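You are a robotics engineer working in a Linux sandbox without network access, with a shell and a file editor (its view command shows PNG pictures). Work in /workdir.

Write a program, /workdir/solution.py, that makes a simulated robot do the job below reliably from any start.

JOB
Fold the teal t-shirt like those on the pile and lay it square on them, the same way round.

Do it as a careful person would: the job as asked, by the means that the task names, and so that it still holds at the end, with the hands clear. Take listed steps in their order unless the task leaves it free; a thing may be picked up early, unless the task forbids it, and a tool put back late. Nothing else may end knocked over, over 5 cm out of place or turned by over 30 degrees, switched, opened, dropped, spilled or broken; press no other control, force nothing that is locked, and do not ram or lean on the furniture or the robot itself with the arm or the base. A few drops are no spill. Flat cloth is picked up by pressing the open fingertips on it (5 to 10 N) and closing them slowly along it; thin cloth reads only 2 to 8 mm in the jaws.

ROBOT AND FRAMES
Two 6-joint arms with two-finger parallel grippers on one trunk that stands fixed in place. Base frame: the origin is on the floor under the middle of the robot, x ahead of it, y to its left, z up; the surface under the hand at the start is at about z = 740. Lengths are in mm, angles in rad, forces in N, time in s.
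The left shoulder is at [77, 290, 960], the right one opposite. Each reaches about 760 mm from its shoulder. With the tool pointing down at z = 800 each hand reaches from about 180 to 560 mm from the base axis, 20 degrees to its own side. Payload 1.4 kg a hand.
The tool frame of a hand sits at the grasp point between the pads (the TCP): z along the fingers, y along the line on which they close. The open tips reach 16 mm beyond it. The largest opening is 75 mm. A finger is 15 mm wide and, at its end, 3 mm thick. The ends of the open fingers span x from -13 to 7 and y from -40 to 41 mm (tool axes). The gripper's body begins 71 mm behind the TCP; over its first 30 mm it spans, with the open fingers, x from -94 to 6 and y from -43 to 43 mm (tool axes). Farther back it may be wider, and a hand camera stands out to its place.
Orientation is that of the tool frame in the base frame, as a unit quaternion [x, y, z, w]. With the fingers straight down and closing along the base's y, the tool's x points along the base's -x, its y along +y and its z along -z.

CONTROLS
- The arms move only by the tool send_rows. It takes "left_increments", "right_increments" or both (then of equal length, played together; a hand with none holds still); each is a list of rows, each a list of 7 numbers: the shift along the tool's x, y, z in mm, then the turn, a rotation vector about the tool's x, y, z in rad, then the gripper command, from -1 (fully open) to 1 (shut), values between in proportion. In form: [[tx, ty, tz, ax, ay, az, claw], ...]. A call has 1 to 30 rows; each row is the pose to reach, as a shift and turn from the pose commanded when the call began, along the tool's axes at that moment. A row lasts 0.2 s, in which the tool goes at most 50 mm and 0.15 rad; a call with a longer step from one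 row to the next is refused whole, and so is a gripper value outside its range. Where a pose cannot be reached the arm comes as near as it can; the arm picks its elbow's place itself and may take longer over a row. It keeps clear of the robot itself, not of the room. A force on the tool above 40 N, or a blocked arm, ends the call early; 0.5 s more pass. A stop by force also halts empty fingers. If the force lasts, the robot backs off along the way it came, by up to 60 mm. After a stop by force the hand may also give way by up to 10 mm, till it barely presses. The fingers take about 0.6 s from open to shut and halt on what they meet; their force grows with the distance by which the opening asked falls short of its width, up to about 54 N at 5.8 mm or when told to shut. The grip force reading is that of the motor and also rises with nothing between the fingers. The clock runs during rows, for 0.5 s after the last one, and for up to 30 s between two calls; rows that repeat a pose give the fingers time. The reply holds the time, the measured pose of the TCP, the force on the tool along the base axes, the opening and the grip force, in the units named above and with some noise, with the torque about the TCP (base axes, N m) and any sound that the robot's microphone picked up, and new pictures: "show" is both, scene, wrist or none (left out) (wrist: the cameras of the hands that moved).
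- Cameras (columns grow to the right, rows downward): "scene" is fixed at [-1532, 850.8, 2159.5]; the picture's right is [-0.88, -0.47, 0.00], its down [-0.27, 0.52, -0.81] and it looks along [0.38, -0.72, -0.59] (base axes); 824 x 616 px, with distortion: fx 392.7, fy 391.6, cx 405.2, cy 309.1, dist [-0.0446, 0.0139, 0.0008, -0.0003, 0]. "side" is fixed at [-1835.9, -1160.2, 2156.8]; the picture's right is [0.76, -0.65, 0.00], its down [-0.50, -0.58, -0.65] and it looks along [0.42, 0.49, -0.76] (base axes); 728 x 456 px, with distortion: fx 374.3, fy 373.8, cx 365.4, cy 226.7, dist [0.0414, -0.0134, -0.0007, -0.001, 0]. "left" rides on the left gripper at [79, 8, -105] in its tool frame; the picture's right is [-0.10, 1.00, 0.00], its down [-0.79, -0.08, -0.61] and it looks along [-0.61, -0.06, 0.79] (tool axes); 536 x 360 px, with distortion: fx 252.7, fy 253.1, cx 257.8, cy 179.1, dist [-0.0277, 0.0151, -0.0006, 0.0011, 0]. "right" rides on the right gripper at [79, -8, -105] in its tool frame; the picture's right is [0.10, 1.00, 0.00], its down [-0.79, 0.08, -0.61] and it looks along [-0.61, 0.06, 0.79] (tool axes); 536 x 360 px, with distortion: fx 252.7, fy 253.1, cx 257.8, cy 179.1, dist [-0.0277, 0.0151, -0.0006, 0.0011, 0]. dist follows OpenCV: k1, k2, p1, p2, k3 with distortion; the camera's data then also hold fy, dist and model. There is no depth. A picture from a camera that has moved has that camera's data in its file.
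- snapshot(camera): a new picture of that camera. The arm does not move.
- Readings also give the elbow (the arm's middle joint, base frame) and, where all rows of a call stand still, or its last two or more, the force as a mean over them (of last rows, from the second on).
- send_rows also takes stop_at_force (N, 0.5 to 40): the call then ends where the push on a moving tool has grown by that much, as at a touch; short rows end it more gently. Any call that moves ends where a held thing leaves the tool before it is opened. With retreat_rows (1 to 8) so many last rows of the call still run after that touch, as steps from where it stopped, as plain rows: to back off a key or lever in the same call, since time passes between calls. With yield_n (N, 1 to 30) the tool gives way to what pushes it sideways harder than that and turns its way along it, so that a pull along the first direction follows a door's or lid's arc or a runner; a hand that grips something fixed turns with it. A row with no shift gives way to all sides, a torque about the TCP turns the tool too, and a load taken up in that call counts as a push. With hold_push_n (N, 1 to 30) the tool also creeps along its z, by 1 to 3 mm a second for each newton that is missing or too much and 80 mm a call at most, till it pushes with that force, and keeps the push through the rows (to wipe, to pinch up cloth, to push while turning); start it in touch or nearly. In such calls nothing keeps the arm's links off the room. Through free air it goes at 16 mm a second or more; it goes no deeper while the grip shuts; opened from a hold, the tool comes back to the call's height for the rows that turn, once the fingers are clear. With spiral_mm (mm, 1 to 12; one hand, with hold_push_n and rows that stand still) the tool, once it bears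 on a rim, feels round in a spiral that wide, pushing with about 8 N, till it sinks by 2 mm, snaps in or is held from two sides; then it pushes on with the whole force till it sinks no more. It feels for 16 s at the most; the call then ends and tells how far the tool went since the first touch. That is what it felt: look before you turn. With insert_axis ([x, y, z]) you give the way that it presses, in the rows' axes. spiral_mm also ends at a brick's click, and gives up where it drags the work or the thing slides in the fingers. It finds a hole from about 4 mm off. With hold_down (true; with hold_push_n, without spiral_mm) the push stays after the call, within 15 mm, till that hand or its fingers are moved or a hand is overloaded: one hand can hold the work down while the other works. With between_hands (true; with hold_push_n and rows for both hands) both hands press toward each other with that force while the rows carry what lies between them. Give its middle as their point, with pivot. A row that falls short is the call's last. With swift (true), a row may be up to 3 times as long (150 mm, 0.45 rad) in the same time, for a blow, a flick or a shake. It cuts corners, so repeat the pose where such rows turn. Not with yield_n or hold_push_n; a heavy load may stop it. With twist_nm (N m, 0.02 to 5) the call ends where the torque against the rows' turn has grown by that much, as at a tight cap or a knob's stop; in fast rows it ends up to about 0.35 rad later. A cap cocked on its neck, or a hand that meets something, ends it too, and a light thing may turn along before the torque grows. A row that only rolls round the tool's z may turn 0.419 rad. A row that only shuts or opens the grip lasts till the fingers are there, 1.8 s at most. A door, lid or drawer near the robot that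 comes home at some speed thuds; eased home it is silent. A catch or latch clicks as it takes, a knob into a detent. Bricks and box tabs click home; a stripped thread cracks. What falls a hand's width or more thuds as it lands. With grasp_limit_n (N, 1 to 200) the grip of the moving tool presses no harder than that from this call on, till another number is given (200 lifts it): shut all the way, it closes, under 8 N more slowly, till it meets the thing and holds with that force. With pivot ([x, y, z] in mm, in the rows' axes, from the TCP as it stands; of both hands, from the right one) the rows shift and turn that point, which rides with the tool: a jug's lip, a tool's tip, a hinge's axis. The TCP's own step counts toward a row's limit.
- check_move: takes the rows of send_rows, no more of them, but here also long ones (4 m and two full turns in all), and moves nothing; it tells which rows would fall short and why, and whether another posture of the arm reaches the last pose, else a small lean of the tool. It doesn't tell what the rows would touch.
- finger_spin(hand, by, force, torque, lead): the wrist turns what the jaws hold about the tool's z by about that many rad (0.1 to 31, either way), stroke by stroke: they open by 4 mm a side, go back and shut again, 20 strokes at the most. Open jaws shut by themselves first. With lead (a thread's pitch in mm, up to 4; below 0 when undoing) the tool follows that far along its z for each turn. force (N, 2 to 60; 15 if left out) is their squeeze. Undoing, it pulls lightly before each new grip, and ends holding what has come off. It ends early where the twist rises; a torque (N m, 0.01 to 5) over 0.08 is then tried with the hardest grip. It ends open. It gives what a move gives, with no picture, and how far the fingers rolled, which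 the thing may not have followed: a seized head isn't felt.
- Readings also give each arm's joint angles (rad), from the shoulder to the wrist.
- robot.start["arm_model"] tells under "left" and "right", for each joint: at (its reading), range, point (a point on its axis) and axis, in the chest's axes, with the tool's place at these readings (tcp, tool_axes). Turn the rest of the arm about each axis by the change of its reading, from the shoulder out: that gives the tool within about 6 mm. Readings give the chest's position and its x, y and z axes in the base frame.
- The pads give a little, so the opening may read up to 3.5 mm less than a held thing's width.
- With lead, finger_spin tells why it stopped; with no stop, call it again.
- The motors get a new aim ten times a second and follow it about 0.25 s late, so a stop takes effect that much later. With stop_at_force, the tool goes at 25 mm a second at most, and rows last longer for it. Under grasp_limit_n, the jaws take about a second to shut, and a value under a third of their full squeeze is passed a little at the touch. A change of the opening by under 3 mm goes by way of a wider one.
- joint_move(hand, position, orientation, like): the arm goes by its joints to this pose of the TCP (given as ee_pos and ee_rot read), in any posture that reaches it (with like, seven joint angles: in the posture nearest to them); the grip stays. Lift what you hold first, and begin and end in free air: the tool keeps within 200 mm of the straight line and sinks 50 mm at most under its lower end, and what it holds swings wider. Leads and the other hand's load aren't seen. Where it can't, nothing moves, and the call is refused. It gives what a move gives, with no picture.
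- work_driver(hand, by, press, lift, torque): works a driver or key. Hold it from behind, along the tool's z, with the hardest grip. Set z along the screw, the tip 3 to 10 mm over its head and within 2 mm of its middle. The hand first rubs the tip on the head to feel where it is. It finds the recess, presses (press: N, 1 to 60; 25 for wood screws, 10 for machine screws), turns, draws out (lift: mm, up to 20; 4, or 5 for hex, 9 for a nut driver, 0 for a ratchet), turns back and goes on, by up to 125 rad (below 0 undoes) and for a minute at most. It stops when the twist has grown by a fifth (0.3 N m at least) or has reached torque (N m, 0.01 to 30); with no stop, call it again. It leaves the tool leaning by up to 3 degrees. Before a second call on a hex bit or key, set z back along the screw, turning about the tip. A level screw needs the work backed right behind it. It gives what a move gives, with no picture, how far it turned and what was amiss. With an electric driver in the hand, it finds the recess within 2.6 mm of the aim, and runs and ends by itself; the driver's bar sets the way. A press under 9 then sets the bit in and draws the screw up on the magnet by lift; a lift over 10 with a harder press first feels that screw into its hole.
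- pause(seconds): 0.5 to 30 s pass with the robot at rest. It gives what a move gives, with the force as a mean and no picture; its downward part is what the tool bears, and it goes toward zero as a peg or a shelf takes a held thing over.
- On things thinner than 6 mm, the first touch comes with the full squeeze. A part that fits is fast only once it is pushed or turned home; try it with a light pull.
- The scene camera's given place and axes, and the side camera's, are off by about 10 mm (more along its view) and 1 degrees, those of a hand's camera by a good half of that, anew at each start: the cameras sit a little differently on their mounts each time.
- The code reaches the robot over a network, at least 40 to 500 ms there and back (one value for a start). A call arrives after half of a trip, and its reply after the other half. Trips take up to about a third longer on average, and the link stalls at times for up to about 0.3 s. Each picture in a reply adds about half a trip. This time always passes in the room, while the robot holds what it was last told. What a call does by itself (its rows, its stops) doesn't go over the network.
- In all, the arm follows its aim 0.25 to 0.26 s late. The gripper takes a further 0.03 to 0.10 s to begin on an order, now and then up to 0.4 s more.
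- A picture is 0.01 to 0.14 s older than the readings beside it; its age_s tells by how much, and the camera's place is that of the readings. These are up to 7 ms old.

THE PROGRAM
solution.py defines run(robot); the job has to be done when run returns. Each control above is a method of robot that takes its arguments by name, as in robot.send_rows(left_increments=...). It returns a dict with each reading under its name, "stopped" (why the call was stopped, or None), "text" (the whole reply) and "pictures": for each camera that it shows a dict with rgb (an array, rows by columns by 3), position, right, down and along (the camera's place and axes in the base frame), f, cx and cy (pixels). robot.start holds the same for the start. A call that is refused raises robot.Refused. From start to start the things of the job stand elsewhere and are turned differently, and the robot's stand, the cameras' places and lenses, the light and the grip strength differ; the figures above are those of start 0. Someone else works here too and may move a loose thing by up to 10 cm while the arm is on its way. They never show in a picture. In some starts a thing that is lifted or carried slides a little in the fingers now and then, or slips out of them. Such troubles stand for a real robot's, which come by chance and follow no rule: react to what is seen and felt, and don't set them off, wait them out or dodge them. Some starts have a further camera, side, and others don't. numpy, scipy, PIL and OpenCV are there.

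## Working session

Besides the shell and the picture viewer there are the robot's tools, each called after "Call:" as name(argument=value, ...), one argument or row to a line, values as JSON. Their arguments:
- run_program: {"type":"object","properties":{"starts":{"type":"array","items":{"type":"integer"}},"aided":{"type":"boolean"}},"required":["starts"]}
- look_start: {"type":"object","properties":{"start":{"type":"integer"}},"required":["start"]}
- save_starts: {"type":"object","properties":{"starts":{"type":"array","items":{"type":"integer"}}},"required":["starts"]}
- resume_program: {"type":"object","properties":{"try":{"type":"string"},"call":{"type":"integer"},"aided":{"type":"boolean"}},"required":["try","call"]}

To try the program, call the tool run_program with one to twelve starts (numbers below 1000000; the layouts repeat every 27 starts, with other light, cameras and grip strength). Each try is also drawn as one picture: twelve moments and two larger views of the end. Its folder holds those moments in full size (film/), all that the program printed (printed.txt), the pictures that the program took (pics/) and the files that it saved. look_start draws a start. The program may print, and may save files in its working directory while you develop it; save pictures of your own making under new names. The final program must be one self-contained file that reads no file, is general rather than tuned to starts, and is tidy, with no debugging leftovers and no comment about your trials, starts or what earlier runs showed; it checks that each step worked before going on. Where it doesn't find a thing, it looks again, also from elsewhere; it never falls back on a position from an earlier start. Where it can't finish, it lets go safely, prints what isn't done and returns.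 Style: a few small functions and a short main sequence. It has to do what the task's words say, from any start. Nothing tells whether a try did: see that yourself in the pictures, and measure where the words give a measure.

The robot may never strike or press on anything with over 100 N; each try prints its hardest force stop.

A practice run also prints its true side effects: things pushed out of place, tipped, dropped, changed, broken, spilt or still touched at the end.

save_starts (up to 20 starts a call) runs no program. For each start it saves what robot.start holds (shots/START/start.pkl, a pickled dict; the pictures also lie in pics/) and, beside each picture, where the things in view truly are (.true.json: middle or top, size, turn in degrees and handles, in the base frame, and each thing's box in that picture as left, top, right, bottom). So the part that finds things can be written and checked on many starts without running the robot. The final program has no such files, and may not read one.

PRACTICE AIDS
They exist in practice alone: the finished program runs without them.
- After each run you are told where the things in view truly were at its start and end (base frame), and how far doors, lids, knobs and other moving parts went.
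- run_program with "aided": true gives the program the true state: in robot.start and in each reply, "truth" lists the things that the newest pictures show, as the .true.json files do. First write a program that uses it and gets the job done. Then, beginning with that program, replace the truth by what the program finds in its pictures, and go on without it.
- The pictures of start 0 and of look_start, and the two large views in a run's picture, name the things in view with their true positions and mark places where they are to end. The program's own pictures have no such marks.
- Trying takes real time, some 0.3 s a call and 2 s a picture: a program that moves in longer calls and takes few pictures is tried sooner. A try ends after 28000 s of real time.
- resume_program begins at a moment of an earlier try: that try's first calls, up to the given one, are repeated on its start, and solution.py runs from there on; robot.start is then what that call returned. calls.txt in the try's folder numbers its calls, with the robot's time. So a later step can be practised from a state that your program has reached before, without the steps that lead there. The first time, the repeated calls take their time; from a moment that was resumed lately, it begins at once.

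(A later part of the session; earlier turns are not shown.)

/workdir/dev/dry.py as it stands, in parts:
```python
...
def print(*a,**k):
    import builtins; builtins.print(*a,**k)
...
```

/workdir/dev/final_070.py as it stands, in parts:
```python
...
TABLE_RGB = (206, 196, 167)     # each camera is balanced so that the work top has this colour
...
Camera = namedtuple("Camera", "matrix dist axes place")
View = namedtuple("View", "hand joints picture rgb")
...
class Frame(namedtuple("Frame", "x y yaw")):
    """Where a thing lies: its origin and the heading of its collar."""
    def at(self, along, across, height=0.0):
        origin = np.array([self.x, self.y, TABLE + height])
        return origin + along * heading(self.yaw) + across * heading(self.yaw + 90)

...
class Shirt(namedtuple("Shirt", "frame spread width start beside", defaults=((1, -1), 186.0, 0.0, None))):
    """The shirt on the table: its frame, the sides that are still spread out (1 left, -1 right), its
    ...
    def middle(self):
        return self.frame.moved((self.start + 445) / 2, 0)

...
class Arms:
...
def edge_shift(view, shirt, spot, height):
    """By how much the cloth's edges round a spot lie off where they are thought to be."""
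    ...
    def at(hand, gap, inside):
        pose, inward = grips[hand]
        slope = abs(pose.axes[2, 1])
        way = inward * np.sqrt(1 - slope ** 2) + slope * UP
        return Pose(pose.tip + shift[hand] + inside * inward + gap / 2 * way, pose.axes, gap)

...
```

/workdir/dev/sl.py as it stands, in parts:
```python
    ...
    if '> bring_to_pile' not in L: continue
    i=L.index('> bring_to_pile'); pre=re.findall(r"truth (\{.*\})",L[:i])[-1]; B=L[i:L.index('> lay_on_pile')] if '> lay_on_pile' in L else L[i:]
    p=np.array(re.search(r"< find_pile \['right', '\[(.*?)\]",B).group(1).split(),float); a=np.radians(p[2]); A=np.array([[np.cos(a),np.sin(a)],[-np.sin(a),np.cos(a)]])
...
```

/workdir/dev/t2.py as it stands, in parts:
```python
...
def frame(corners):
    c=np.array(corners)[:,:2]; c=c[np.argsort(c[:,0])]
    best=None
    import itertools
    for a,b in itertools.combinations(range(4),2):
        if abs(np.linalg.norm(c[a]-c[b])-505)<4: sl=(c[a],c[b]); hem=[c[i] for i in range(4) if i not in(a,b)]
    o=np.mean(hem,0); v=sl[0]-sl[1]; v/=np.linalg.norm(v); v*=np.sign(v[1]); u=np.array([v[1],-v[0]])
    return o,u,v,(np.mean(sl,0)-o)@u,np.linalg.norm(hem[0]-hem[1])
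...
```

```bash
cd /workdir; cat src/c_see.py src/d_find.py
```

```text
# ---------------------------------------------------------------- seeing

def tealness(rgb):
    smooth = cv2.GaussianBlur(rgb, (0, 0), 0.8)
    return (smooth[..., 1] - smooth[..., 0]) / (smooth[..., 1] + smooth[..., 0] + 10)


def cloth_mask(rgb):
    return cv2.morphologyEx((tealness(rgb) > 0.13).astype(np.uint8), cv2.MORPH_OPEN, np.ones((3, 3)))


def cloth_edges(rgb, shaded):
    """For each teal patch, the sub-pixel points where it meets the bright table, and if asked
    the rougher ones where it meets a shadow."""
    red, steps, patches = rgb[..., 0], np.arange(-5, 5.1, 0.5), []
    for contour in cv2.findContours(cloth_mask(rgb), cv2.RETR_EXTERNAL, cv2.CHAIN_APPROX_NONE)[0]:
        if len(contour) < 60:
            continue
        line = gaussian_filter1d(contour[:, 0].astype(float), 2, axis=0, mode="wrap")
        normal = (np.roll(line, -1, 0) - np.roll(line, 1, 0))[:, ::-1] * [-1, 1]
        normal /= np.linalg.norm(normal, axis=1, keepdims=True) + 1e-9
        probes = line[:, None] + normal[:, None] * steps[:, None]
        level = map_coordinates(red, [probes[..., 1], probes[..., 0]], order=1, mode="nearest")
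        inner, outer = level[:, :3].mean(1), level[:, -4:].mean(1)
        dark = np.clip((outer[:, None] - level) / np.maximum(outer - inner, 1)[:, None], 0, 1)
        upper = line[:, 1] < 0.37 * len(red)        # lower down, what is dim may be a finger
        lit = (outer > 1.7 * inner) & (outer > np.where(upper, 45, 90))
        clear = ((lit | (upper & shaded)) & (line > 6).all(1)
                 & (line < [red.shape[1] - 7, red.shape[0] - 7]).all(1))
        if clear.sum() > 12:
            patches.append((line + normal * (lit * (0.5 * dark.sum(1) - 5.25))[:, None])[clear])
    return patches


def rays(camera, pixels):
    """Lines of sight through pixels, in the camera's axes."""
    flat = cv2.undistortPoints(np.asarray(pixels, float).reshape(-1, 1, 2), camera.matrix, camera.dist)
    return np.c_[flat[:, 0], np.ones(len(flat))]


def on_level(camera, sights, height):
    """Where lines of sight meet the level `height` above the table."""
    sights = sights @ camera.axes.T
    return camera.place + sights * ((TABLE + height - camera.place[2]) / np.minimum(sights[:, 2:], -0.05))


def pixels_of(camera, points):
    local = (np.asarray(points, float) - camera.place) @ camera.axes
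    flat = local[..., :2] / np.maximum(local[..., 2:], 1e-3)
    square = np.minimum((flat ** 2).sum(-1, keepdims=True), 4)
    flat = flat * (1 + camera.dist[0] * square + camera.dist[1] * square ** 2)
    return flat * np.diag(camera.matrix)[:2] + camera.matrix[:2, 2]


def fingertips(views):
    """Pixels of the two open fingertips: the tops of what is dark grey in all of a hand's views."""
    dark = np.all([(tealness(v.rgb) < 0.08) & (v.rgb.max(2) < 110) for v in views], axis=0)
    dark = np.argwhere(cv2.morphologyEx(dark.astype(np.uint8), cv2.MORPH_OPEN, np.ones((3, 3))))[:, ::-1]
    hand, tips = views[0].hand, []
    pose = hand.pose_at(views[0].joints)
    for side in (-1, 1):
        expected = pixels_of(hand.camera(views[0]), pose.tip + side * 40 * pose.axes[:, 1])
        near = dark[(np.abs(dark - expected) < 55).all(1)]
        if not len(near):
            raise Trouble("the fingers do not show in the hand's camera")
        top = near[:, 1].min()
        tips.append((near[near[:, 1] <= top + 2, 0].mean(), top - 0.5))
    return np.array(tips)


def thinned(points, most):
    return points[np.linspace(0, len(points) - 1, min(most, len(points))).astype(int)]


def edge_sights(view, wanted, height, most=60, shaded=False):
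    """Lines of sight to the edges of those teal patches whose points on the level are `wanted`."""
    camera = view.hand.camera(view)
    patches = [rays(camera, patch) for patch in cloth_edges(view.rgb, shaded)]
    patches = [p for p in patches if wanted(on_level(camera, p, height))]
    return thinned(np.vstack(patches), most) if patches else np.zeros((0, 3))


def guess_shirt(views):
    """The flat shirt's rough place: where its outline best meets the teal edges."""
    points = thinned(np.vstack([on_level(v.hand.camera(v), edge_sights(v, len, 3), 3) for v in views]), 200)
    points = points[np.linalg.norm(points[:, :2], axis=1) < 1000]
    if len(points) < 40:
        return None
    middle = np.median(points, axis=0)
    fits = []
    for yaw in range(0, 360, 30):
        for aside in (0, 150):
            origin = middle - 240 * heading(yaw) + aside * heading(90)
            fits.append(least_squares(lambda x: outside(Frame(*x).local(points), SHIRT), [*origin[:2], yaw],
                                      loss="cauchy", f_scale=25, max_nfev=15))
    x, y, yaw = min(fits, key=lambda fit: fit.cost).x
    return Frame(x, y, (yaw + 180) % 360 - 180)


def shirt_sights(view, shirt, slack):
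    return edge_sights(view, lambda p: np.median(outside(shirt.local(p), SHIRT)) < slack, 3)


def outline_misses(view, sights, shirt):
    camera = view.hand.camera(view)
    points = on_level(camera, sights, 3)
    return outside(shirt.local(points), SHIRT) * 300 / np.linalg.norm(points - camera.place, axis=1)


def calibrate(hands, views, shirt):
    """Fits the arms' offsets, the cameras' mounts and the shirt's place to all the views.

    Returns the shirt's frame and the worst view's miss in mm."""
    scale = np.repeat([0.012, 0.06, 25.0, 0.01, 7.0], 3)
    own = {hand: [v for v in views if v.hand is hand] for hand in hands}
    tips = {hand: rays(hand.camera(own[hand][0]), fingertips(own[hand])) for hand in hands}
    sights = [shirt_sights(view, shirt, 60) for view in views]

    def misses(x, spread):
        terms = [x[:30]]
        for hand, part in zip(hands, x[:30].reshape(2, 15)):
            hand.offset, hand.shift, hand.mount = np.split(part * scale, [6, 9])
            view = own[hand][0]
            camera, pose = hand.camera(view), hand.pose_at(view.joints)
            place, ways = (camera.place - pose.tip) @ pose.axes, tips[hand] @ camera.axes.T @ pose.axes
            found = (place - ways * place[2] / ways[:, 2:])[:, :2]
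            terms.append(2 * (found - [[2.5, -40.3], [2.5, 40.3]]).ravel())
            terms.append((hand.truly(view.joints)[0] - hand.forward(view.joints)[0]) / 4)
        edge = np.concatenate([outline_misses(v, s, Frame(*x[30:])) for v, s in zip(views, sights)])
        return np.concatenate(terms + [np.sign(edge) * np.sqrt(np.log1p((edge / spread) ** 2)) / 2])

    x = np.r_[np.zeros(30), shirt]
    for spread in (25, 6, 2):
        x = least_squares(misses, x, args=(spread,), max_nfev=10).x
    misses(x, 2)
    shirt = Frame(*x[30:])
    return shirt, max(np.median(np.abs(outline_misses(v, s, shirt))) if len(s) > 20 else np.inf
                      for v, s in zip(views, sights))


def survey(arms):
    """Looks at the flat shirt from several sides and calibrates the arms on it."""
    middle, others = 40.0, [220.0, -140.0, 40.0]
    while others:
        views = []
        for x, y, yaw, lean in ((330, 150, 0, 0), (390, 240, 45, 0), (420, 270, 90, 10)):
            views += arms.move({h: [h.reaching([x, middle + h.sign * y, 935], pointing(-h.sign * yaw, lean), OPEN)]
                                for h in arms.hands}, rest=2, look=True)
        middle, frame = others.pop(0), guess_shirt(views)
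        if frame is None:
            continue
        with suppress(Trouble):
            frame, miss = calibrate(arms.hands, views, frame)
            if miss < 2.5:
                return Shirt(frame)
            middle = np.clip(frame.at(220, 0)[1], -140, 220)
    raise Trouble("no flat teal shirt is to be seen")


def edge_points(view, height, wanted=len, most=150, shaded=False):
    """The edges of the wanted teal patches, put on the level `height` above the table."""
    return on_level(view.hand.camera(view), edge_sights(view, wanted, height, most, shaded), height)


def fitted(misses, guess, spreads=(20, 3)):
    """Robust least squares from coarse to fine; returns the values and their misses."""
    for spread in spreads:
        fit = least_squares(misses, guess, loss="cauchy", f_scale=spread, max_nfev=25)
        guess = fit.x
    return fit.x, np.abs(fit.fun)


def stand_by(hand):
    return Pose(np.array([380, hand.sign * 300, 920.0]), pointing(0), OPEN)


def look_down(arms, hand, frame):
    """A view from right above a folded shirt, with the other hand out of the way."""
    lean, other = np.interp(hand.sign * frame.y, [100, 300], [0, 20]), arms.other(hand)
    tip = frame.at(-5 - max(0, frame.x - 480), hand.sign * (45 - 2.5 * lean), 230 + 2 * lean)
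    way = tip - hand.points[0]
    yaw = hand.sign * np.clip(hand.sign * frame.yaw, hand.sign * np.degrees(np.arctan2(way[1], way[0])) - 20, 45)
    pose = hand.reaching(tip, tilted(yaw, 0, hand.sign * lean, -hand.sign * 90), OPEN, heading(yaw - 90))
    return arms.move({hand: [pose], other: [stand_by(other)]}, rest=2, look=True)[0]


def overview(arms, shirt):
    """The shirt's edge points. Till it is halved, each hand sees those on its own side."""
    def near(points):
        return np.percentile(shirt.beyond(points), 30) < 45

    if shirt.halved:
        hand = arms.left if shirt.middle.y > 50 else arms.right
        points = edge_points(look_down(arms, hand, shirt.middle), 10, near, 300)
        return points[outside(shirt.beside.local(points), FOLDED) > shirt.beyond(points)] if shirt.beside else points
    frame, kept = shirt.frame, []
    poses = {h: [h.reaching(frame.at(220 - h.sign * 40, h.sign * 175, 190),
                            pointing(frame.yaw - h.sign * 90), OPEN)] for h in arms.hands}
    for view in arms.move(poses, rest=2, look=True):
        points = edge_points(view, 3 if view.hand.sign in shirt.spread else 6, near, 300)
        kept.append(points[view.hand.sign * frame.local(points)[:, 1] > -15])
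    return thinned(np.vstack(kept), 300)


def locate(arms, shirt):
    """Finds the shirt anew, and checks that it is folded as far as it is thought to be."""
    def placed(x):
        return shirt._replace(frame=Frame(*x[:3]), width=x[3], start=x[4])

    known = np.array([*shirt.frame, shirt.width, shirt.start])
    guess = known
    for _ in range(3):
        points = overview(arms, placed(guess))
        if len(points) < 80:
            guess = known + [60, 0, 0, 0, 0]
            continue
        x, miss = fitted(lambda x: np.r_[placed(x).beyond(points), (x - known)[3:] / 4], guess, (50, 15, 3))
        found, moved, guess = placed(x), np.linalg.norm((x - guess)[:2]), x
        if np.median(miss) < 4.5 and np.percentile(miss, 90) < 35 and moved < 40:
            loose = ~np.isin(np.sign(found.frame.local(points)[:, 1]), shirt.spread) & (found.beyond(points) > 35)
            if loose.sum() > 12 or np.abs(x - known)[3:].max() > 45:
                raise Trouble("a fold is not where it should be")
            return found
        if np.linalg.norm((x - known)[:2]) > 160:
            guess = known
    raise Trouble("the shirt does not lie as expected")


def edge_shift(view, shirt, spot, height):
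    """By how much the cloth's edges round a spot lie off where they are thought to be."""
    points = edge_points(view, height, most=1000, shaded=True)
    away = np.linalg.norm(points - spot, axis=1)
    radius = 75 if (away < 75).sum() >= 40 else 140     # shadow may hide the nearest edges
    points = thinned(points[away < radius], 120)
    if len(points) >= 15:
        shift, miss = fitted(lambda x: np.r_[shirt.beyond(points[:, :2] - x), 0.5 * x], [0.0, 0.0])
        if np.median(miss) < 5 and np.linalg.norm(shift) < 60:
            return np.r_[shift, 0]
    raise Trouble("the cloth's edge is not under the hand")


def fit_pile(points, guesses):
    """The pile's frame that brings the most points onto its outline, and their number."""
    fits = [fitted(lambda x: outside(Frame(*x).local(points), FOLDED), guess) for guess in guesses]
    (x, y, yaw), miss = min(fits, key=lambda fit: np.log1p((fit[1] / 3) ** 2).sum())
    return Frame(x, y, (yaw + 180) % 360 - 180), (miss < 5).sum()


def find_pile(arms, shirt):
    """The hand on the pile's side, and the pile's frame as seen from right above it."""
    def apart(points):
        return np.percentile(shirt.beyond(points), 75) > 70 and np.ptp(points, axis=0).max() < 550

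    for hand, y in [(hand, y) for y in (390, 520, 270) for hand in arms.hands[::-1]]:
        pile = Frame(380, hand.sign * y, 0)
        for look in range(4):
            points = edge_points(look_down(arms, hand, pile), 48, apart, 200)
            points = points[shirt.beyond(points) > 25]
            if len(points) < 60:
                break
            middle, last = (points.min(0) + points.max(0))[:2] / 2, pile
            pile, count = fit_pile(points, [(*middle, yaw) for yaw in range(0, 360, 45)])
            if count < 0.6 * len(points):
                pile = Frame(*middle, 0)
            elif look and np.hypot(*last.local(middle)) < 40:
                return hand, pile
    raise Trouble("the pile is not to be seen")
```

```bash
cd /workdir; diff dev/final_044.py dev/final_070.py; cat dev/final.sh; cat dev/x8.py; cat dev/y4.py; cat dev/x7.py
```

```text
16a17
> HAND_ROOM = 108.0   # least distance between the two hands' fingertips
335,336c336,338
< def cloth_edges(rgb):
<     """For each teal patch, the sub-pixel points where it meets the bright table."""
---
> def cloth_edges(rgb, shaded):
>     """For each teal patch, the sub-pixel points where it meets the bright table, and if asked
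>     the rougher ones where it meets a shadow."""
348,349c350,352
<         lit = np.where(line[:, 1] < 0.37 * len(red), 45, 90)    # lower down, dim may be a finger
<         clear = ((outer > 1.7 * inner) & (outer > lit) & (line > 6).all(1)
---
>         upper = line[:, 1] < 0.37 * len(red)        # lower down, what is dim may be a finger
>         lit = (outer > 1.7 * inner) & (outer > np.where(upper, 45, 90))
>         clear = ((lit | (upper & shaded)) & (line > 6).all(1)
352c355
<             patches.append((line + normal * (0.5 * dark.sum(1) - 5.25)[:, None])[clear])
---
>             patches.append((line + normal * (lit * (0.5 * dark.sum(1) - 5.25))[:, None])[clear])
396c399
< def edge_sights(view, wanted, height, most=60):
---
> def edge_sights(view, wanted, height, most=60, shaded=False):
399c402
<     patches = [rays(camera, patch) for patch in cloth_edges(view.rgb)]
---
>     patches = [rays(camera, patch) for patch in cloth_edges(view.rgb, shaded)]
481c484
< def edge_points(view, height, wanted=len, most=150):
---
> def edge_points(view, height, wanted=len, most=150, shaded=False):
483c486
<     return on_level(view.hand.camera(view), edge_sights(view, wanted, height, most), height)
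---
>     return on_level(view.hand.camera(view), edge_sights(view, wanted, height, most, shaded), height)
552c555
<     points = edge_points(view, height, most=1000)
---
>     points = edge_points(view, height, most=1000, shaded=True)
558c561
<         if np.median(miss) < 5 and np.linalg.norm(shift) < 50:
---
>         if np.median(miss) < 5 and np.linalg.norm(shift) < 60:
610a614,619
> def crowding(tips):
>     """By how much the fingertips of two hands side by side lack the room that the grippers need."""
>     apart = sum(hand.sign * tip[1] for hand, tip in tips.items())
>     return max(0.0, HAND_ROOM - apart) if len(tips) == 2 else 0.0
> 
> 
627a637
>         lacking = crowding({h: at(h, 0, 0).tip for h in grips})
628a639
>             shift[hand][1] += hand.sign * lacking / len(empty)
803c814
<     edge, end = reach_over(hand, middle, 0, -half, 0, -5), half - 37
---
>     edge, end = reach_over(hand, middle, 0, -half, 0, -5), half - 35
812d822
<     check_grips(arms, [hand])
816,818c826,831
<     onto = [at(goal, -90, PILE_TOP + 63, 20), at(goal, -30, PILE_TOP + 68, 25),
<             at(goal, end - 20, PILE_TOP + 50, 25), at(goal, end, PILE_TOP + 18, 25)]
<     swing(arms, {hand: over + onto}, 22)
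---
>     against = [at(goal, -90, PILE_TOP + 63, 20), at(goal, -45, PILE_TOP + 68, 24)]
>     onto = [at(goal, -25, PILE_TOP + 70, 25), at(goal, end - 20, PILE_TOP + 50, 25),
>             at(goal, end, PILE_TOP + 18, 25)]
>     for route, step in ((over, 22), (against, 4.5), (onto, 22)):      # it meets the pile gently
>         check_grips(arms, [hand])
>         swing(arms, {hand: route}, step)
844c857
<     if len(marks) < 60 or abs(marks[:, 1].mean()) > 30:
---
>     if len(marks) < 60 or np.median(np.abs(marks[:, 1])) > 33:
#!/bin/bash
cd /workdir; cat src/[a-f]_*.py | python3 -c "
import sys,re; sys.stdout.write(re.sub(r'\n{4,}','\n\n\n',sys.stdin.read()))" > solution.py; python3 -m py_compile solution.py; wc -l solution.py; md5sum solution.py; date
# pile disturbance in logged runs
import sys,re,glob,numpy as np,json
for r in sys.argv[1:]:
    try: L=open(r+'/log.txt').read()
    except Exception: continue
    if '> check_stack' not in L: continue
    k=int(r.split('start')[1].strip('/'))%27
    T={round(t['centre'][2]):t for f in glob.glob(f'/workdir/shots/{k}/**/*.true.json',recursive=True) for j in [json.load(open(f))] for t in (j if isinstance(j,list) else j.get('things',[])) if t['name'].startswith('folded')}
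    P={}
    for c,y in re.findall(r"pile (\[.*\]) (\S+)",L[L.index('> check_stack'):]): c=eval(c); P.setdefault(min(T,key=lambda z:abs(z-c[2])),(c,float(y)))
    pile=re.findall(r"< find_pile \['right', '\[(.*?)\]",L); loc=re.findall(r"< locate \['\[(.*?)\]', \[\], ([\d.]+), ([\d.]+)",L)
    if not pile or not loc: continue
    p=np.array(pile[-1].split(),float); f=np.array(loc[-1][0].split(),float); a=np.radians(f[2]); m=f[:2]+(float(loc[-1][2])+445)/2*np.array([np.cos(a),np.sin(a)])
    a=np.radians(p[2]); A=np.array([[np.cos(a),np.sin(a)],[-np.sin(a),np.cos(a)]])
    d=[(round(P[z][0][0]-T[z]['centre'][0]),round(P[z][0][1]-T[z]['centre'][1]),round(P[z][1]-T[z]['yaw'])) for z in sorted(P,reverse=True)]
    print(r[5:].ljust(15),'pile',p.round(),'shirt',(A@(m-p[:2])).round(),round(f[2]-p[2]),'w',loc[-1][1],d,'***' if len(d)>1 and np.hypot(*d[1][:2])>5 else '')
# figures of the last check on logged end views
import pickle,glob,re,sys
sys.argv=['','runs/061_start1056']; __name__='x'
exec(open('dev/y1.py').read())
class FH:
    def camera(s,v): return v.picture
num=lambda s:np.array(s.split(),float)
def figures(view,pile):
    rim = edge_points(view, PILE_TOP + 8, lambda p: np.median(outside(pile.local(p), FOLDED)) < 250)
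    o=outside(pile.local(rim), FOLDED); rgb, camera = view.rgb, view.hand.camera(view)
    pale = np.argwhere((cloth_mask(rgb) == 0) & (rgb.min(2) > 1.2 * np.median(rgb[cloth_mask(rgb) > 0, 1])))
    marks = pile.local(on_level(camera, rays(camera, pale[::2, ::-1]), PILE_TOP + 25)); marks = marks[outside(marks, FOLDED) < -20]
    return np.r_[np.percentile(o,[90,97,100]),len(marks),marks[:,1].mean(),np.median(marks[:,1]),np.median(abs(marks[:,1])),np.median(marks[:,0])]
R=[];N=[]
for r in sorted(glob.glob('runs/03[239]_*')+glob.glob('runs/043_*')+glob.glob('runs/057_*')):
    F=sorted(glob.glob(r+'/v*check_stack_r.pkl'))
    if not F: continue
    L=open(r+'/log.txt').read(); pile=Frame(*num(re.findall(r"< find_pile \['right', '\[(.*?)\]",L)[-1]))
    cam,rgb,side=pickle.load(open(F[-1],'rb')); c=rgb.reshape(-1,3)
    R.append(figures(View(FH(),None,Camera(*cam),(rgb*(TABLE_RGB/np.median(c[c[:,0]>=np.percentile(c[:,0],85)],axis=0))).astype(np.float32)),pile)); N.append(r)
R=np.array(R); print(len(R),'rim90 97 max | n mean med |med| along'); print(np.percentile(R,[0,50,90,100],axis=0)); print([N[i] for i in R.argmax(0)])
for h,v in zip(arms.hands,pickle.load(open('dev/m1056/mark_pack.pkl','rb'))['hands']): h.__dict__.update(v)
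print(figures(view('runs/061_start1056/pics/101_right.png'),Frame(472.7,-342.4,-12.3)))
import re,glob,sys,numpy as np
for r in sys.argv[1:]:
    f=r+'/log.txt'; L=open(f).read()
    try:
        i=L.index('> fold_in_half'); t=eval(re.findall(r"truth (\{.*\})",L[:i])[-1]); loc=re.findall(r"< locate (.*)",L[:i])[-1]
        j=L.index('< press',i)
    except ValueError: continue
    c=np.array(t['corners']); h=c[np.argsort(c[:,0])[:2]]; h=h[np.argsort(-h[:,1])]
    line=L[:j].strip().split('\n')[-1]
    a={s:np.array(x.split(),float)+np.array(e.split(),float) for s,x,e in re.findall(r'([lr]) aim \[(.*?)\] err \[(.*?)\]',line)}
    w=re.findall(r' w([\d.]+)',L[j:].split('\n')[1])
    print(f[5:-8].ljust(14),'hem',h[0],h[1],'width',h[0,1]-h[1,1],'inside l %.0f r %.0f apart %.0f'%(h[0,1]-a['l'][1],a['r'][1]-h[1,1],a['l'][1]-a['r'][1]),w,loc[:38])
```

```bash
cd /workdir; md5sum solution.py; python3 dev/x7.py runs/03[239]_* runs/043_* runs/057_* 2>&1 | cut -c1-150; python3 dev/x8.py runs/03[239]_* runs/043_* runs/057_* | cut -c1-170; cat dev/y1.py; ls runs/057_start46 | head -60; ls runs/070_start1083 runs/070_start1083/pics
```

```text
a4612f165d7d074044b10abdfb154e2f  solution.py
032_start10    hem [241.  81. 750.] [224. -78. 747.] width 159.0 inside l 42 r -7 apart 124 ['2.7', '0.0'] ['[209.6 -17.4   0.3]', [], 191.1, 21.
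032_start11    hem [243.  83. 747.] [229. -79. 748.] width 162.0 inside l 39 r 0 apart 122 ['2.6', '1.4'] ['[217.1 -10.5   0.3]', [], 188.0, 16.
032_start14    hem [235.  83. 750.] [228. -78. 754.] width 161.0 inside l 32 r 18 apart 111 ['3.9', '3.8'] ['[217.5  -7.5  -0.7]', [], 189.4, 12.
032_start17    hem [231.  80. 753.] [221. -77. 743.] width 157.0 inside l 24 r 24 apart 108 ['3.8', '3.3'] ['[207.1  -4.5  -0.5]', [], 187.6, 15.
032_start19    hem [232.  74. 742.] [232. -78. 748.] width 152.0 inside l 29 r -3 apart 126 ['3.9', '1.7'] ['[213.5 -14.    1.6]', [], 181.9, 19.
032_start2     hem [241.  85. 750.] [229. -87. 746.] width 172.0 inside l 33 r 24 apart 115 ['6.8', '4.7'] ['[224.4  -7.4  -0.8]', [], 188.5, 8.5
032_start4     hem [243.  80. 742.] [231. -88. 754.] width 168.0 inside l 32 r 18 apart 118 ['3.4', '3.4'] ['[221.8 -11.4  -0.3]', [], 194.3, 14.
032_start5     hem [240.  69. 743.] [228. -85. 742.] width 154.0 inside l 10 r 20 apart 125 ['2.4', '2.3'] ['[220.7  -2.3  -1.4]', [], 187.7, 14.
032_start6     hem [240.  82. 753.] [229. -99. 742.] width 181.0 inside l 34 r 22 apart 126 ['2.8', '3.1'] ['[218.5 -12.3  -1.9]', [], 203.1, 10.
032_start8     hem [235.  76. 744.] [230. -97. 752.] width 173.0 inside l 24 r 28 apart 121 ['4.4', '3.6'] ['[220.7  -8.9  -0.7]', [], 189.9, 10.
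032_start9     hem [237.  70. 754.] [227. -91. 753.] width 161.0 inside l 25 r 16 apart 120 ['3.3', '2.7'] ['[215.8 -15.2   0.6]', [], 195.6, 14.
033_start28    hem [238.  87. 750.] [228. -86. 746.] width 173.0 inside l 34 r 14 apart 125 ['6.4', '2.7'] ['[216.7  -9.    0.1]', [], 192.1, 15.
033_start30    hem [231.  63. 743.] [ 231. -109.  752.] width 172.0 inside l 35 r 34 apart 103 ['2.7', '3.3'] ['[211.7 -22.5   1.3]', [], 194.4, 14.
033_start31    hem [241.  87. 748.] [227. -86. 747.] width 173.0 inside l 23 r 23 apart 127 ['3.0', '3.2'] ['[228.    1.9  -3. ]', [], 192.1, 3.6
033_start32    hem [240.  79. 745.] [234. -99. 753.] width 178.0 inside l 20 r 29 apart 129 ['5.2', '3.2'] ['[222.8  -4.5  -0.9]', [], 194.8, 13.
033_start40    hem [233.  62. 742.] [226. -92. 745.] width 154.0 inside l 23 r 6 apart 125 ['2.9', '2.5'] ['[211.2 -22.8   1.4]', [], 193.1, 19.
033_start43    hem [238.  80. 753.] [230. -96. 751.] width 176.0 inside l 44 r 15 apart 117 ['4.7', '3.1'] ['[218.  -18.2   0.8]', [], 201.9, 15.
033_start46    hem [234.  86. 751.] [224. -64. 754.] width 150.0 inside l 32 r -12 apart 131 ['2.6', '1.2'] ['[209.8  -8.4  -0.2]', [], 187.2, 17.
033_start48    hem [224.  65. 743.] [240. -97. 749.] width 162.0 inside l 1 r 36 apart 125 ['1.8', '3.7'] ['[219.   -3.3   2. ]', [], 173.4, 9.2
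033_start50    hem [233.  69. 742.] [223. -86. 744.] width 155.0 inside l 20 r 38 apart 97 ['2.6', '4.0'] ['[206.4 -15.6   1. ]', [], 187.3, 22.
033_start51    hem [238.  82. 753.] [229. -98. 746.] width 180.0 inside l 25 r 44 apart 110 ['3.9', '3.3'] ['[220.3  -4.1  -1. ]', [], 198.0, 12.
033_start53    hem [235.  80. 743.] [227. -86. 744.] width 166.0 inside l 38 r 5 apart 122 ['2.6', '2.3'] ['[221.1 -16.9   0.7]', [], 188.2, 10.
039_start1002  hem [237.  71. 753.] [224. -96. 742.] width 167.0 inside l 40 r 26 apart 102 ['5.0', '4.2'] ['[215.8 -24.    1.5]', [], 198.2, 16.
039_start1004  hem [241.  69. 754.] [229. -98. 742.] width 167.0 inside l 15 r 26 apart 126 ['2.7', '2.9'] ['[220.8  -8.2  -0.7]', [], 190.5, 12.
039_start1006  hem [241.  78. 751.] [227. -82. 745.] width 160.0 inside l 22 r 10 apart 128 ['2.6', '2.6'] ['[214.2  -8.1   0.1]', [], 186.6, 18.
039_start1010  hem [240.  81. 746.] [225. -88. 752.] width 169.0 inside l 31 r 22 apart 116 ['2.6', '3.7'] ['[215.4 -13.3  -0.7]', [], 193.0, 14.
039_start1012  hem [239.  71. 742.] [226. -83. 744.] width 154.0 inside l 30 r 4 apart 120 ['2.9', '1.5'] ['[214.  -14.    0.8]', [], 186.2, 18.
039_start1015  hem [234.  71. 742.] [226. -92. 749.] width 163.0 inside l 27 r 11 apart 125 ['3.8', '2.6'] ['[219.2 -18.4   1.8]', [], 197.7, 13.
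039_start1017  hem [237.  69. 745.] [233. -95. 742.] width 164.0 inside l 10 r 27 apart 128 ['3.6', '2.6'] ['[220.2  -2.2  -3.3]', [], 190.6, 13.
039_start1020  hem [222.  77. 749.] [236. -90. 752.] width 167.0 inside l 8 r 37 apart 122 ['3.4', '3.0'] ['[214.6   4.7   1. ]', [], 187.1, 10.
039_start1024  hem [242.  77. 752.] [234. -85. 754.] width 162.0 inside l 16 r 24 apart 122 ['5.5', '3.2'] ['[220.4  -2.5  -0.7]', [], 192.0, 15.
039_start1025  hem [240.  92. 747.] [228. -72. 746.] width 164.0 inside l 26 r 26 apart 112 ['3.0', '6.8'] ['[219.2   4.   -1.7]', [], 176.3, 12.
039_start32    hem [242.  67. 748.] [230. -96. 746.] width 163.0 inside l 33 r 8 apart 122 ['2.8', '2.8'] ['[215.6 -21.    2.6]', [], 196.7, 22.
039_start57    hem [233.  68. 742.] [224. -97. 742.] width 165.0 inside l 35 r 10 apart 120 ['2.6', '2.1'] ['[213.8 -24.5   1.7]', [], 198.6, 17.
043_start1006  hem [239.  78. 753.] [227. -76. 746.] width 154.0 inside l 22 r -0 apart 132 ['3.5', '2.1'] ['[217.   -8.3   0.2]', [], 182.6, 14.
043_start44    hem [228.  76. 746.] [219. -84. 748.] width 160.0 inside l 19 r 15 apart 126 ['3.5', '2.6'] ['[209.2  -4.6  -1.4]', [], 192.1, 13.
043_start46    hem [227.  74. 752.] [220. -84. 749.] width 158.0 inside l 29 r 2 apart 127 ['3.4', '2.4'] ['[203.  -19.3   1.4]', [], 194.8, 20.
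043_start50    hem [237.  71. 746.] [219. -82. 744.] width 153.0 inside l 32 r 24 apart 98 ['2.8', '3.7'] ['[202.7 -12.5  -0.6]', [], 187.5, 20.
057_start10    hem [243.  71. 742.] [227. -83. 742.] width 154.0 inside l 30 r 13 apart 111 ['3.0', '3.3'] ['[212.9 -17.5  -0.1]', [], 194.0, 22.
057_start1006  hem [238.  85. 746.] [224. -72. 753.] width 157.0 inside l 30 r 17 apart 110 ['3.2', '3.0'] ['[212.5  -8.   -0. ]', [], 188.3, 14.
057_start1012  hem [233.  77. 746.] [223. -76. 744.] width 153.0 inside l 22 r 22 apart 109 ['3.8', '3.6'] ['[209.   -9.4  -0.4]', [], 189.0, 16.
057_start1038  hem [234.  76. 747.] [223. -79. 753.] width 155.0 inside l 23 r 20 apart 111 ['2.3', '2.8'] ['[207.7 -21.7   1.8]', [], 188.8, 20.
057_start19    hem [231.  81. 753.] [219. -73. 749.] width 154.0 inside l 31 r 14 apart 110 ['3.3', '4.5'] ['[205.1 -12.6   0.3]', [], 190.0, 19.
057_start46    hem [233.  77. 747.] [219. -69. 752.] width 146.0 inside l 25 r 8 apart 113 ['2.7', '3.2'] ['[204.4 -15.8   0.1]', [], 184.7, 21.
057_start48    hem [227.  75. 742.] [237. -88. 742.] width 163.0 inside l 24 r 29 apart 110 ['3.6', '3.0'] ['[220.1   1.9   1.3]', [], 178.4, 6.6
057_start50    hem [235.  69. 754.] [220. -75. 755.] width 144.0 inside l 12 r 22 apart 110 ['3.4', '2.9'] ['[203.3   3.7  -2.8]', [], 198.4, 21.
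032_start10     pile [ 333. -371.  -23.] shirt [  6. 244.] 3 w 192.9 [] 
032_start11     pile [ 370. -405.    2.] shirt [  2. 242.] 1 w 191.7 [] 
032_start14     pile [ 380. -399.   -2.] shirt [ -4. 243.] 1 w 188.7 [] 
032_start17     pile [ 379. -379.   26.] shirt [ 40. 221.] -3 w 190.9 [] 
032_start19     pile [ 294. -318.  -12.] shirt [ -8. 247.] 2 w 190.7 [] 
032_start2      pile [ 398. -470.    7.] shirt [  8. 242.] 2 w 189.1 [] 
032_start4      pile [ 351. -374.    5.] shirt [  5. 253.] 4 w 193.1 [] 
032_start5      pile [ 375. -403.  -25.] shirt [  9. 233.] 2 w 193.0 [] 
032_start6      pile [ 342. -414.  -20.] shirt [  6. 235.] 2 w 202.7 [] 
032_start8      pile [ 320. -417.  -10.] shirt [ -4. 241.] 2 w 192.1 [] 
032_start9      pile [ 453. -338.    1.] shirt [ -8. 241.] -1 w 194.8 [] 
033_start28     pile [ 388. -378.   22.] shirt [ 25. 237.] 0 w 194.2 [] 
033_start30     pile [ 470. -343.  -12.] shirt [  9. 247.] 8 w 199.8 [] 
033_start31     pile [ 352. -375.    6.] shirt [ -1. 252.] 1 w 191.8 [] 
033_start32     pile [ 375. -402.  -25.] shirt [ 10. 233.] 2 w 195.6 [] 
033_start40     pile [ 359. -413.  -32.] shirt [ 15. 248.] 6 w 200.2 [] 
033_start43     pile [ 397. -318.  -10.] shirt [  4. 250.] 2 w 199.0 [] 
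033_start46     pile [ 296. -318.  -11.] shirt [-10. 245.] -1 w 196.0 [] 
033_start50     pile [ 278. -308.   -2.] shirt [ 10. 251.] 0 w 190.6 [] 
033_start51     pile [ 452. -319.   25.] shirt [  2. 251.] -2 w 200.6 [] 
033_start53     pile [ 385. -328.    0.] shirt [-10. 245.] 0 w 190.5 [] 
039_start1002   pile [ 472. -342.  -12.] shirt [ 10. 268.] 2 w 203.8 [(-1, -11, 4), (0, 0, 1), (0, 0, 0)] 
039_start1004   pile [ 375. -402.  -25.] shirt [ 10. 255.] 2 w 195.2 [(-1, -3, 1), (0, 0, 0), (0, 0, 0)] 
039_start1006   pile [ 355. -420.   19.] shirt [ 71. 256.] -1 w 191.6 [(2, -8, 0), (0, 0, 0), (0, 0, 0)] 
039_start1010   pile [ 370. -406.    3.] shirt [ 19. 261.] 1 w 194.3 [(1, -9, -1), (0, -1, 0), (0, 0, 0)] 
039_start1012   pile [ 358. -412.  -32.] shirt [  8. 257.] 3 w 191.0 [(-5, -9, 0), (0, 0, 0), (0, 0, 0)] 
039_start1015   pile [ 398. -318.  -10.] shirt [ 14. 262.] 1 w 206.3 [(-1, -10, 2), (0, 0, 0), (0, -1, 0)] 
039_start1017   pile [ 322. -396.  -11.] shirt [ 17. 259.] 0 w 192.4 [(0, -3, 1), (0, 0, 0), (0, 0, 0)] 
039_start1020   pile [ 452. -470.  -16.] shirt [  8. 249.] 2 w 197.4 [(-3, -14, 3), (0, -1, 0), (0, -1, 0)] 
039_start1024   pile [ 354. -407.   -5.] shirt [ 21. 262.] 2 w 193.1 [(-1, -14, 0), (0, -1, 0), (0, 0, 0)] 
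039_start1025   pile [ 383. -328.   -0.] shirt [ 10. 257.] 1 w 181.2 [(1, -4, 0)] 
039_start32     pile [ 375. -402.  -25.] shirt [  9. 260.] 2 w 200.8 [(0, 0, 0), (0, 0, 0), (0, 0, 0)] 
039_start57     pile [ 473. -342.  -12.] shirt [  9. 264.] 3 w 205.4 [(-1, -9, 4), (0, 0, 1), (0, 0, 0)] 
043_start1006   pile [ 356. -420.   19.] shirt [ 60. 250.] 0 w 189.8 [(1, -3, 0), (0, 0, 0), (0, 0, 0)] 
043_start44     pile [ 379. -378.   26.] shirt [ 67. 252.] -2 w 192.4 [(2, -2, 0), (0, 0, 0)] 
043_start46     pile [ 296. -318.  -11.] shirt [ 19. 263.] 0 w 200.8 [(0, 0, 0), (0, 0, 0), (0, 0, 0)] 
043_start50     pile [ 279. -307.   -2.] shirt [ 29. 252.] -6 w 190.2 [(0, -8, 1), (0, 0, 0), (0, 0, 0)] 
057_start10     pile [ 333. -371.  -23.] shirt [  7. 264.] 0 w 192.2 [(14, 9, -3), (10, 24, -13), (-4, -5, 4)] ***
057_start1006   pile [ 356. -420.   19.] shirt [ 61. 251.] 0 w 193.5 [(8, 5, -1), (-4, 23, -10), (-2, -6, 3)] ***
057_start1012   pile [ 358. -412.  -32.] shirt [  6. 258.] 1 w 189.8 [(-3, -6, -1), (0, 0, 0), (0, 0, 0)] 
057_start1038   pile [ 418. -407.    7.] shirt [ 16. 254.] 0 w 198.2 [(1, -6, 0), (0, 0, 0), (0, 0, 0)] 
057_start19     pile [ 294. -318.  -11.] shirt [ 12. 262.] -3 w 197.2 [(-2, -9, 1), (0, 0, 0), (0, 0, 0)] 
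057_start46     pile [ 296. -318.  -11.] shirt [  5. 258.] -1 w 194.0 [(13, 4, 0), (4, 28, -10), (-4, -6, 3)] ***
057_start48     pile [ 453. -468.  -16.] shirt [  7. 256.] 1 w 182.2 [(-1, -8, -1), (0, 0, 0), (0, 0, 0)] 
057_start50     pile [ 279. -307.   -2.] shirt [ 30. 261.] -3 w 193.5 [(1, -4, -1), (0, 0, 0), (0, 0, 0)] 
# rebuilds the calibration and the frames of an unaided try from its pictures
import pickle,glob,sys,json,os
exec(open('/workdir/dev/final_061.py').read())
np.set_printoptions(precision=1,suppress=True,linewidth=200)
r=sys.argv[1]; k=r.split('start')[1]
class Rb: start=pickle.load(open(f'/workdir/shots/{k}/start.pkl','rb'))
arms=Arms(Rb)
def view(f):
    side=f.split('_')[-1][:-4]; h=getattr(arms,side); raw=Hand(Rb.start,side); p0=Rb.start['pictures'][side]
    p=json.load(open(f[:-4]+'.json')); p['rgb']=cv2.imread(f)[...,::-1]; p['position']=np.array(p['position'])
    L=lambda p:Rotation.from_matrix(np.array([p['right'],p['down'],p['along']]).T).as_matrix()
    tcp,ax=raw.sent; A=L(p)@L(p0).T@ax; T=p['position']-A@ax.T@(p0['position']-tcp)
    j,m=raw.solve(Pose(T+TIP*A[:,2],A,75),margin=0); assert m<1,(f,m)
    return View(h,j,p,(p['rgb']*h.balance).astype(np.float32))
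if __name__=='__main__':
    V=[view(f'{r}/pics/00{n}_{s}.png') for n in (1,2,3) for s in ('left','right')]
    print(calibrate(arms.hands,V,guess_shirt(V)))
    F=sorted(glob.glob(r+'/pics/*_right.png')); Q=[]
    look_down=lambda *a: view(Q.pop(0) if len(Q)>1 else Q[0])
    g=Frame(*eval(sys.argv[2])); s=Shirt(g.moved(-332,252),(),195,220,g)
    Q[:]=F[-5:-4]; s=locate(arms,s); Q[:]=F[-4:-2]; pile=find_pile(arms,s)[1]
    os.makedirs(f'dev/m{k}',exist_ok=True)
    open(f'dev/m{k}/log.txt','w').write(f"< locate ['{np.array(s.frame)}', [], {s.width:.1f}, {s.start:.1f}\n< find_pile ['right', '{np.array(pile)}']\n")
    pickle.dump(dict(hands=[dict(h.__dict__) for h in arms.hands]),open(f'dev/m{k}/mark_pack.pkl','wb')); print(open(f'dev/m{k}/log.txt').read())
calls.txt
film
film.png
log.txt
mark_pack.pkl
pics
printed.txt
solution.py
v01_survey_l.pkl
v01_survey_l.png
v02_survey_r.pkl
v02_survey_r.png
v03_survey_l.pkl
v03_survey_l.png
v04_survey_r.pkl
v04_survey_r.png
v05_survey_l.pkl
v05_survey_l.png
v06_survey_r.pkl
v06_survey_r.png
v07_take_edge_l.pkl
v07_take_edge_l.png
v08_take_edge_r.pkl
v08_take_edge_r.png
v09_locate_l.pkl
v09_locate_l.png
v10_locate_r.pkl
v10_locate_r.png
v11_locate_l.pkl
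v11_locate_l.png
v12_locate_r.pkl
v12_locate_r.png
v13_take_edge_r.pkl
v13_take_edge_r.png
v14_take_edge_l.pkl
v14_take_edge_l.png
v15_locate_l.pkl
v15_locate_l.png
v16_locate_r.pkl
v16_locate_r.png
v17_locate_l.pkl
v17_locate_l.png
v18_locate_r.pkl
v18_locate_r.png
v19_take_edge_l.pkl
v19_take_edge_l.png
v20_take_edge_r.pkl
v20_take_edge_r.png
v21_locate_r.pkl
v21_locate_r.png
v22_locate_l.pkl
v22_locate_l.png
v23_find_pile_r.pkl
v23_find_pile_r.png
v24_find_pile_l.pkl
v24_find_pile_l.png
v25_find_pile_r.pkl
v25_find_pile_r.png
v26_find_pile_l.pkl
v26_find_pile_l.png
runs/070_start1083:
calls.txt
film
film.png
pics
printed.txt
solution.py

runs/070_start1083/pics:
000_left.json
000_left.png
000_right.json
000_right.png
000_scene.json
000_scene.png
000_side.json
000_side.png
001_left.json
001_left.png
001_right.json
001_right.png
002_left.json
002_left.png
002_right.json
002_right.png
003_left.json
003_left.png
003_right.json
003_right.png
007_left.json
007_left.png
016_right.json
016_right.png
029_left.json
029_left.png
029_right.json
029_right.png
032_right.json
032_right.png
042_left.json
042_left.png
056_left.json
056_left.png
056_right.json
056_right.png
059_left.json
059_left.png
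059_right.json
059_right.png
069_left.json
069_left.png
069_right.json
069_right.png
071_left.json
071_left.png
071_right.json
071_right.png
072_left.json
072_left.png
072_right.json
072_right.png
083_left.json
083_left.png
083_right.json
083_right.png
084_left.json
084_left.png
084_right.json
084_right.png
086_left.json
086_left.png
086_right.json
086_right.png
088_right.json
088_right.png
106_left.json
106_left.png
106_right.json
106_right.png
```

```bash
cd /workdir; cat > dev/z1.py <<'EOF'
# edge shifts with and without shaded edges, for the hem grip and the last grip
import pickle,glob,re,sys
exec(open('/workdir/dev/final_070.py').read())
np.set_printoptions(precision=0,suppress=True,linewidth=200)
class FH:
    def camera(s,v): return v.picture
num=lambda s:np.array(s.split(),float)
ep=edge_points
def load(f):
    cam,rgb,side=pickle.load(open(f,'rb')); c=rgb.reshape(-1,3)
    return View(FH(),None,Camera(*cam),(rgb*(TABLE_RGB/np.median(c[c[:,0]>=np.percentile(c[:,0],85)],axis=0))).astype(np.float32) if rgb.dtype==np.uint8 else rgb)
def both(v,s,spot,h):
    global edge_points
    out=[]
    for sh in (False,True):
        edge_points=lambda view,height,most,shaded:ep(view,height,most=most,shaded=sh)
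        try: out.append(edge_shift(v,s,spot,h)[:2])
        except Trouble: out.append(None)
    return out
def shirt_before(L,i):
    l=re.findall(r"< locate \['\[(.*?)\]', \[\], ([\d.]+), ([\d.]+)",L[:i])[-1]
    return Shirt(Frame(*num(l[0])),(),float(l[1]),float(l[2]))
for r in sys.argv[1:]:
    L=open(r+'/log.txt').read()
    if '> check_stack' not in L: continue
    F=sorted(glob.glob(r+'/v*take_edge_*.pkl'))
    s=shirt_before(L,L.index('> fold_in_half')); t=shirt_before(L,L.index('> lay_on_pile'))
    print(r[5:].ljust(14),'hem l',*both(load(F[-3]),s,s.frame.at(s.start,62),6),'r',*both(load(F[-2]),s,s.frame.at(s.start,-62),6),'last',*both(load(F[-1]),t,t.middle.at(0,t.width/2),10))
EOF
time python3 dev/z1.py runs/039_* runs/043_* runs/057_*
```

```text
039_start1002  hem l [ 1. -8.] [  1. -11.] r [-9. 17.] [-9. 23.] last [-1. -4.] [-1. -4.]
039_start1004  hem l [ 4. -0.] [  3. -12.] r [-6.  0.] [-6. 15.] last [-1. -3.] [-1. -3.]
039_start1006  hem l [3. 0.] [  2. -20.] r [-8. -0.] [-8. 19.] last [-0.  1.] [-0.  1.]
039_start1010  hem l [ 0. -8.] [ 0. -6.] r [-2. 12.] [-1. 18.] last [ 0. -1.] [ 0. -1.]
039_start1012  hem l [ 0. -9.] [  0. -10.] r [-8. -0.] [-8. 24.] last [-2. -6.] [-2. -6.]
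039_start1015  hem l [ -5. -13.] [ -5. -10.] r [-6. 24.] [-6. 23.] last [-0. -6.] [-0. -6.]
039_start1017  hem l [-4.  0.] [ -5. -19.] r [-2.  0.] [-2.  8.] last [-0. -1.] [-0. -1.]
039_start1020  hem l [-4. -0.] [ -3. -23.] r [3. 5.] [3. 9.] last [-0. -1.] [-0. -1.]
039_start1024  hem l [-0.  0.] [ -0. -13.] r [-5.  6.] [-5. 12.] last [-0. -1.] [-0. -1.]
039_start1025  hem l [ 1. -9.] [  1. -10.] r [ 2. 12.] [ 2. 11.] last [ 0. -2.] [ 0. -2.]
039_start32    hem l [ 3. -9.] [ 3. -8.] r [-11.  -0.] [-11.  25.] last [-1. -6.] [-1. -6.]
039_start57    hem l [ 0. -8.] [ 0. -9.] r [-7. -0.] [-8. 24.] last [-0. -3.] [-0. -3.]
043_start1006  hem l [3. 0.] [  2. -11.] r [-6. -0.] [-6. 22.] last [ 0. -1.] [ 0. -1.]
043_start44    hem l [ 1. -0.] [  1. -14.] r [-4.  0.] [-3. 18.] last [ 1. -3.] [ 1. -3.]
043_start46    hem l [-6. -0.] [-5. -9.] r [-3. -0.] [-4. 26.] last [-1. -6.] [-1. -6.]
043_start50    hem l [  6. -11.] [  6. -11.] r [-2. 32.] [-2. 29.] last [-0. -3.] [-0. -3.]
057_start10    hem l [ 0. -0.] [ -0. -15.] r [-6. 12.] [-5. 22.] last [-1. -3.] [-1. -3.]
057_start1006  hem l [ 3. -7.] [ 3. -9.] r [-5. 16.] [-4. 23.] last [-0.  1.] [-0.  1.]
057_start1012  hem l [-0.  0.] [ -0. -10.] r [-3. 16.] [-3. 28.] last [-1. -3.] [-1. -3.]
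057_start1038  hem l [-1. -3.] [-1. -3.] r [-5. -0.] [-6. 39.] last [ 0. -3.] [ 0. -3.]
057_start19    hem l [-5. -0.] [-5. -9.] r [-5. -0.] [-6. 25.] last [-1. -3.] [-1. -3.]
057_start46    hem l [-6. -0.] [-6. -4.] r [-6. 35.] [-5. 28.] last [ -1. -11.] [ -1. -11.]
057_start48    hem l [-0. -0.] [ -0. -16.] r [4. 4.] [3. 5.] last [0. 0.] [0. 0.]
057_start50    hem l [ 2. -0.] [  0. -29.] r [-4.  0.] [-2. 27.] last [-0. -8.] [-0. -8.]
real	0m2.862s
user	0m2.447s
sys	0m0.185s
```

Call:
save_starts(
  starts=[1083],
)

```text
shots/1083: start.pkl, pics/000_scene.true.json, pics/000_right.true.json, pics/000_left.true.json, pics/000_side.true.json
```

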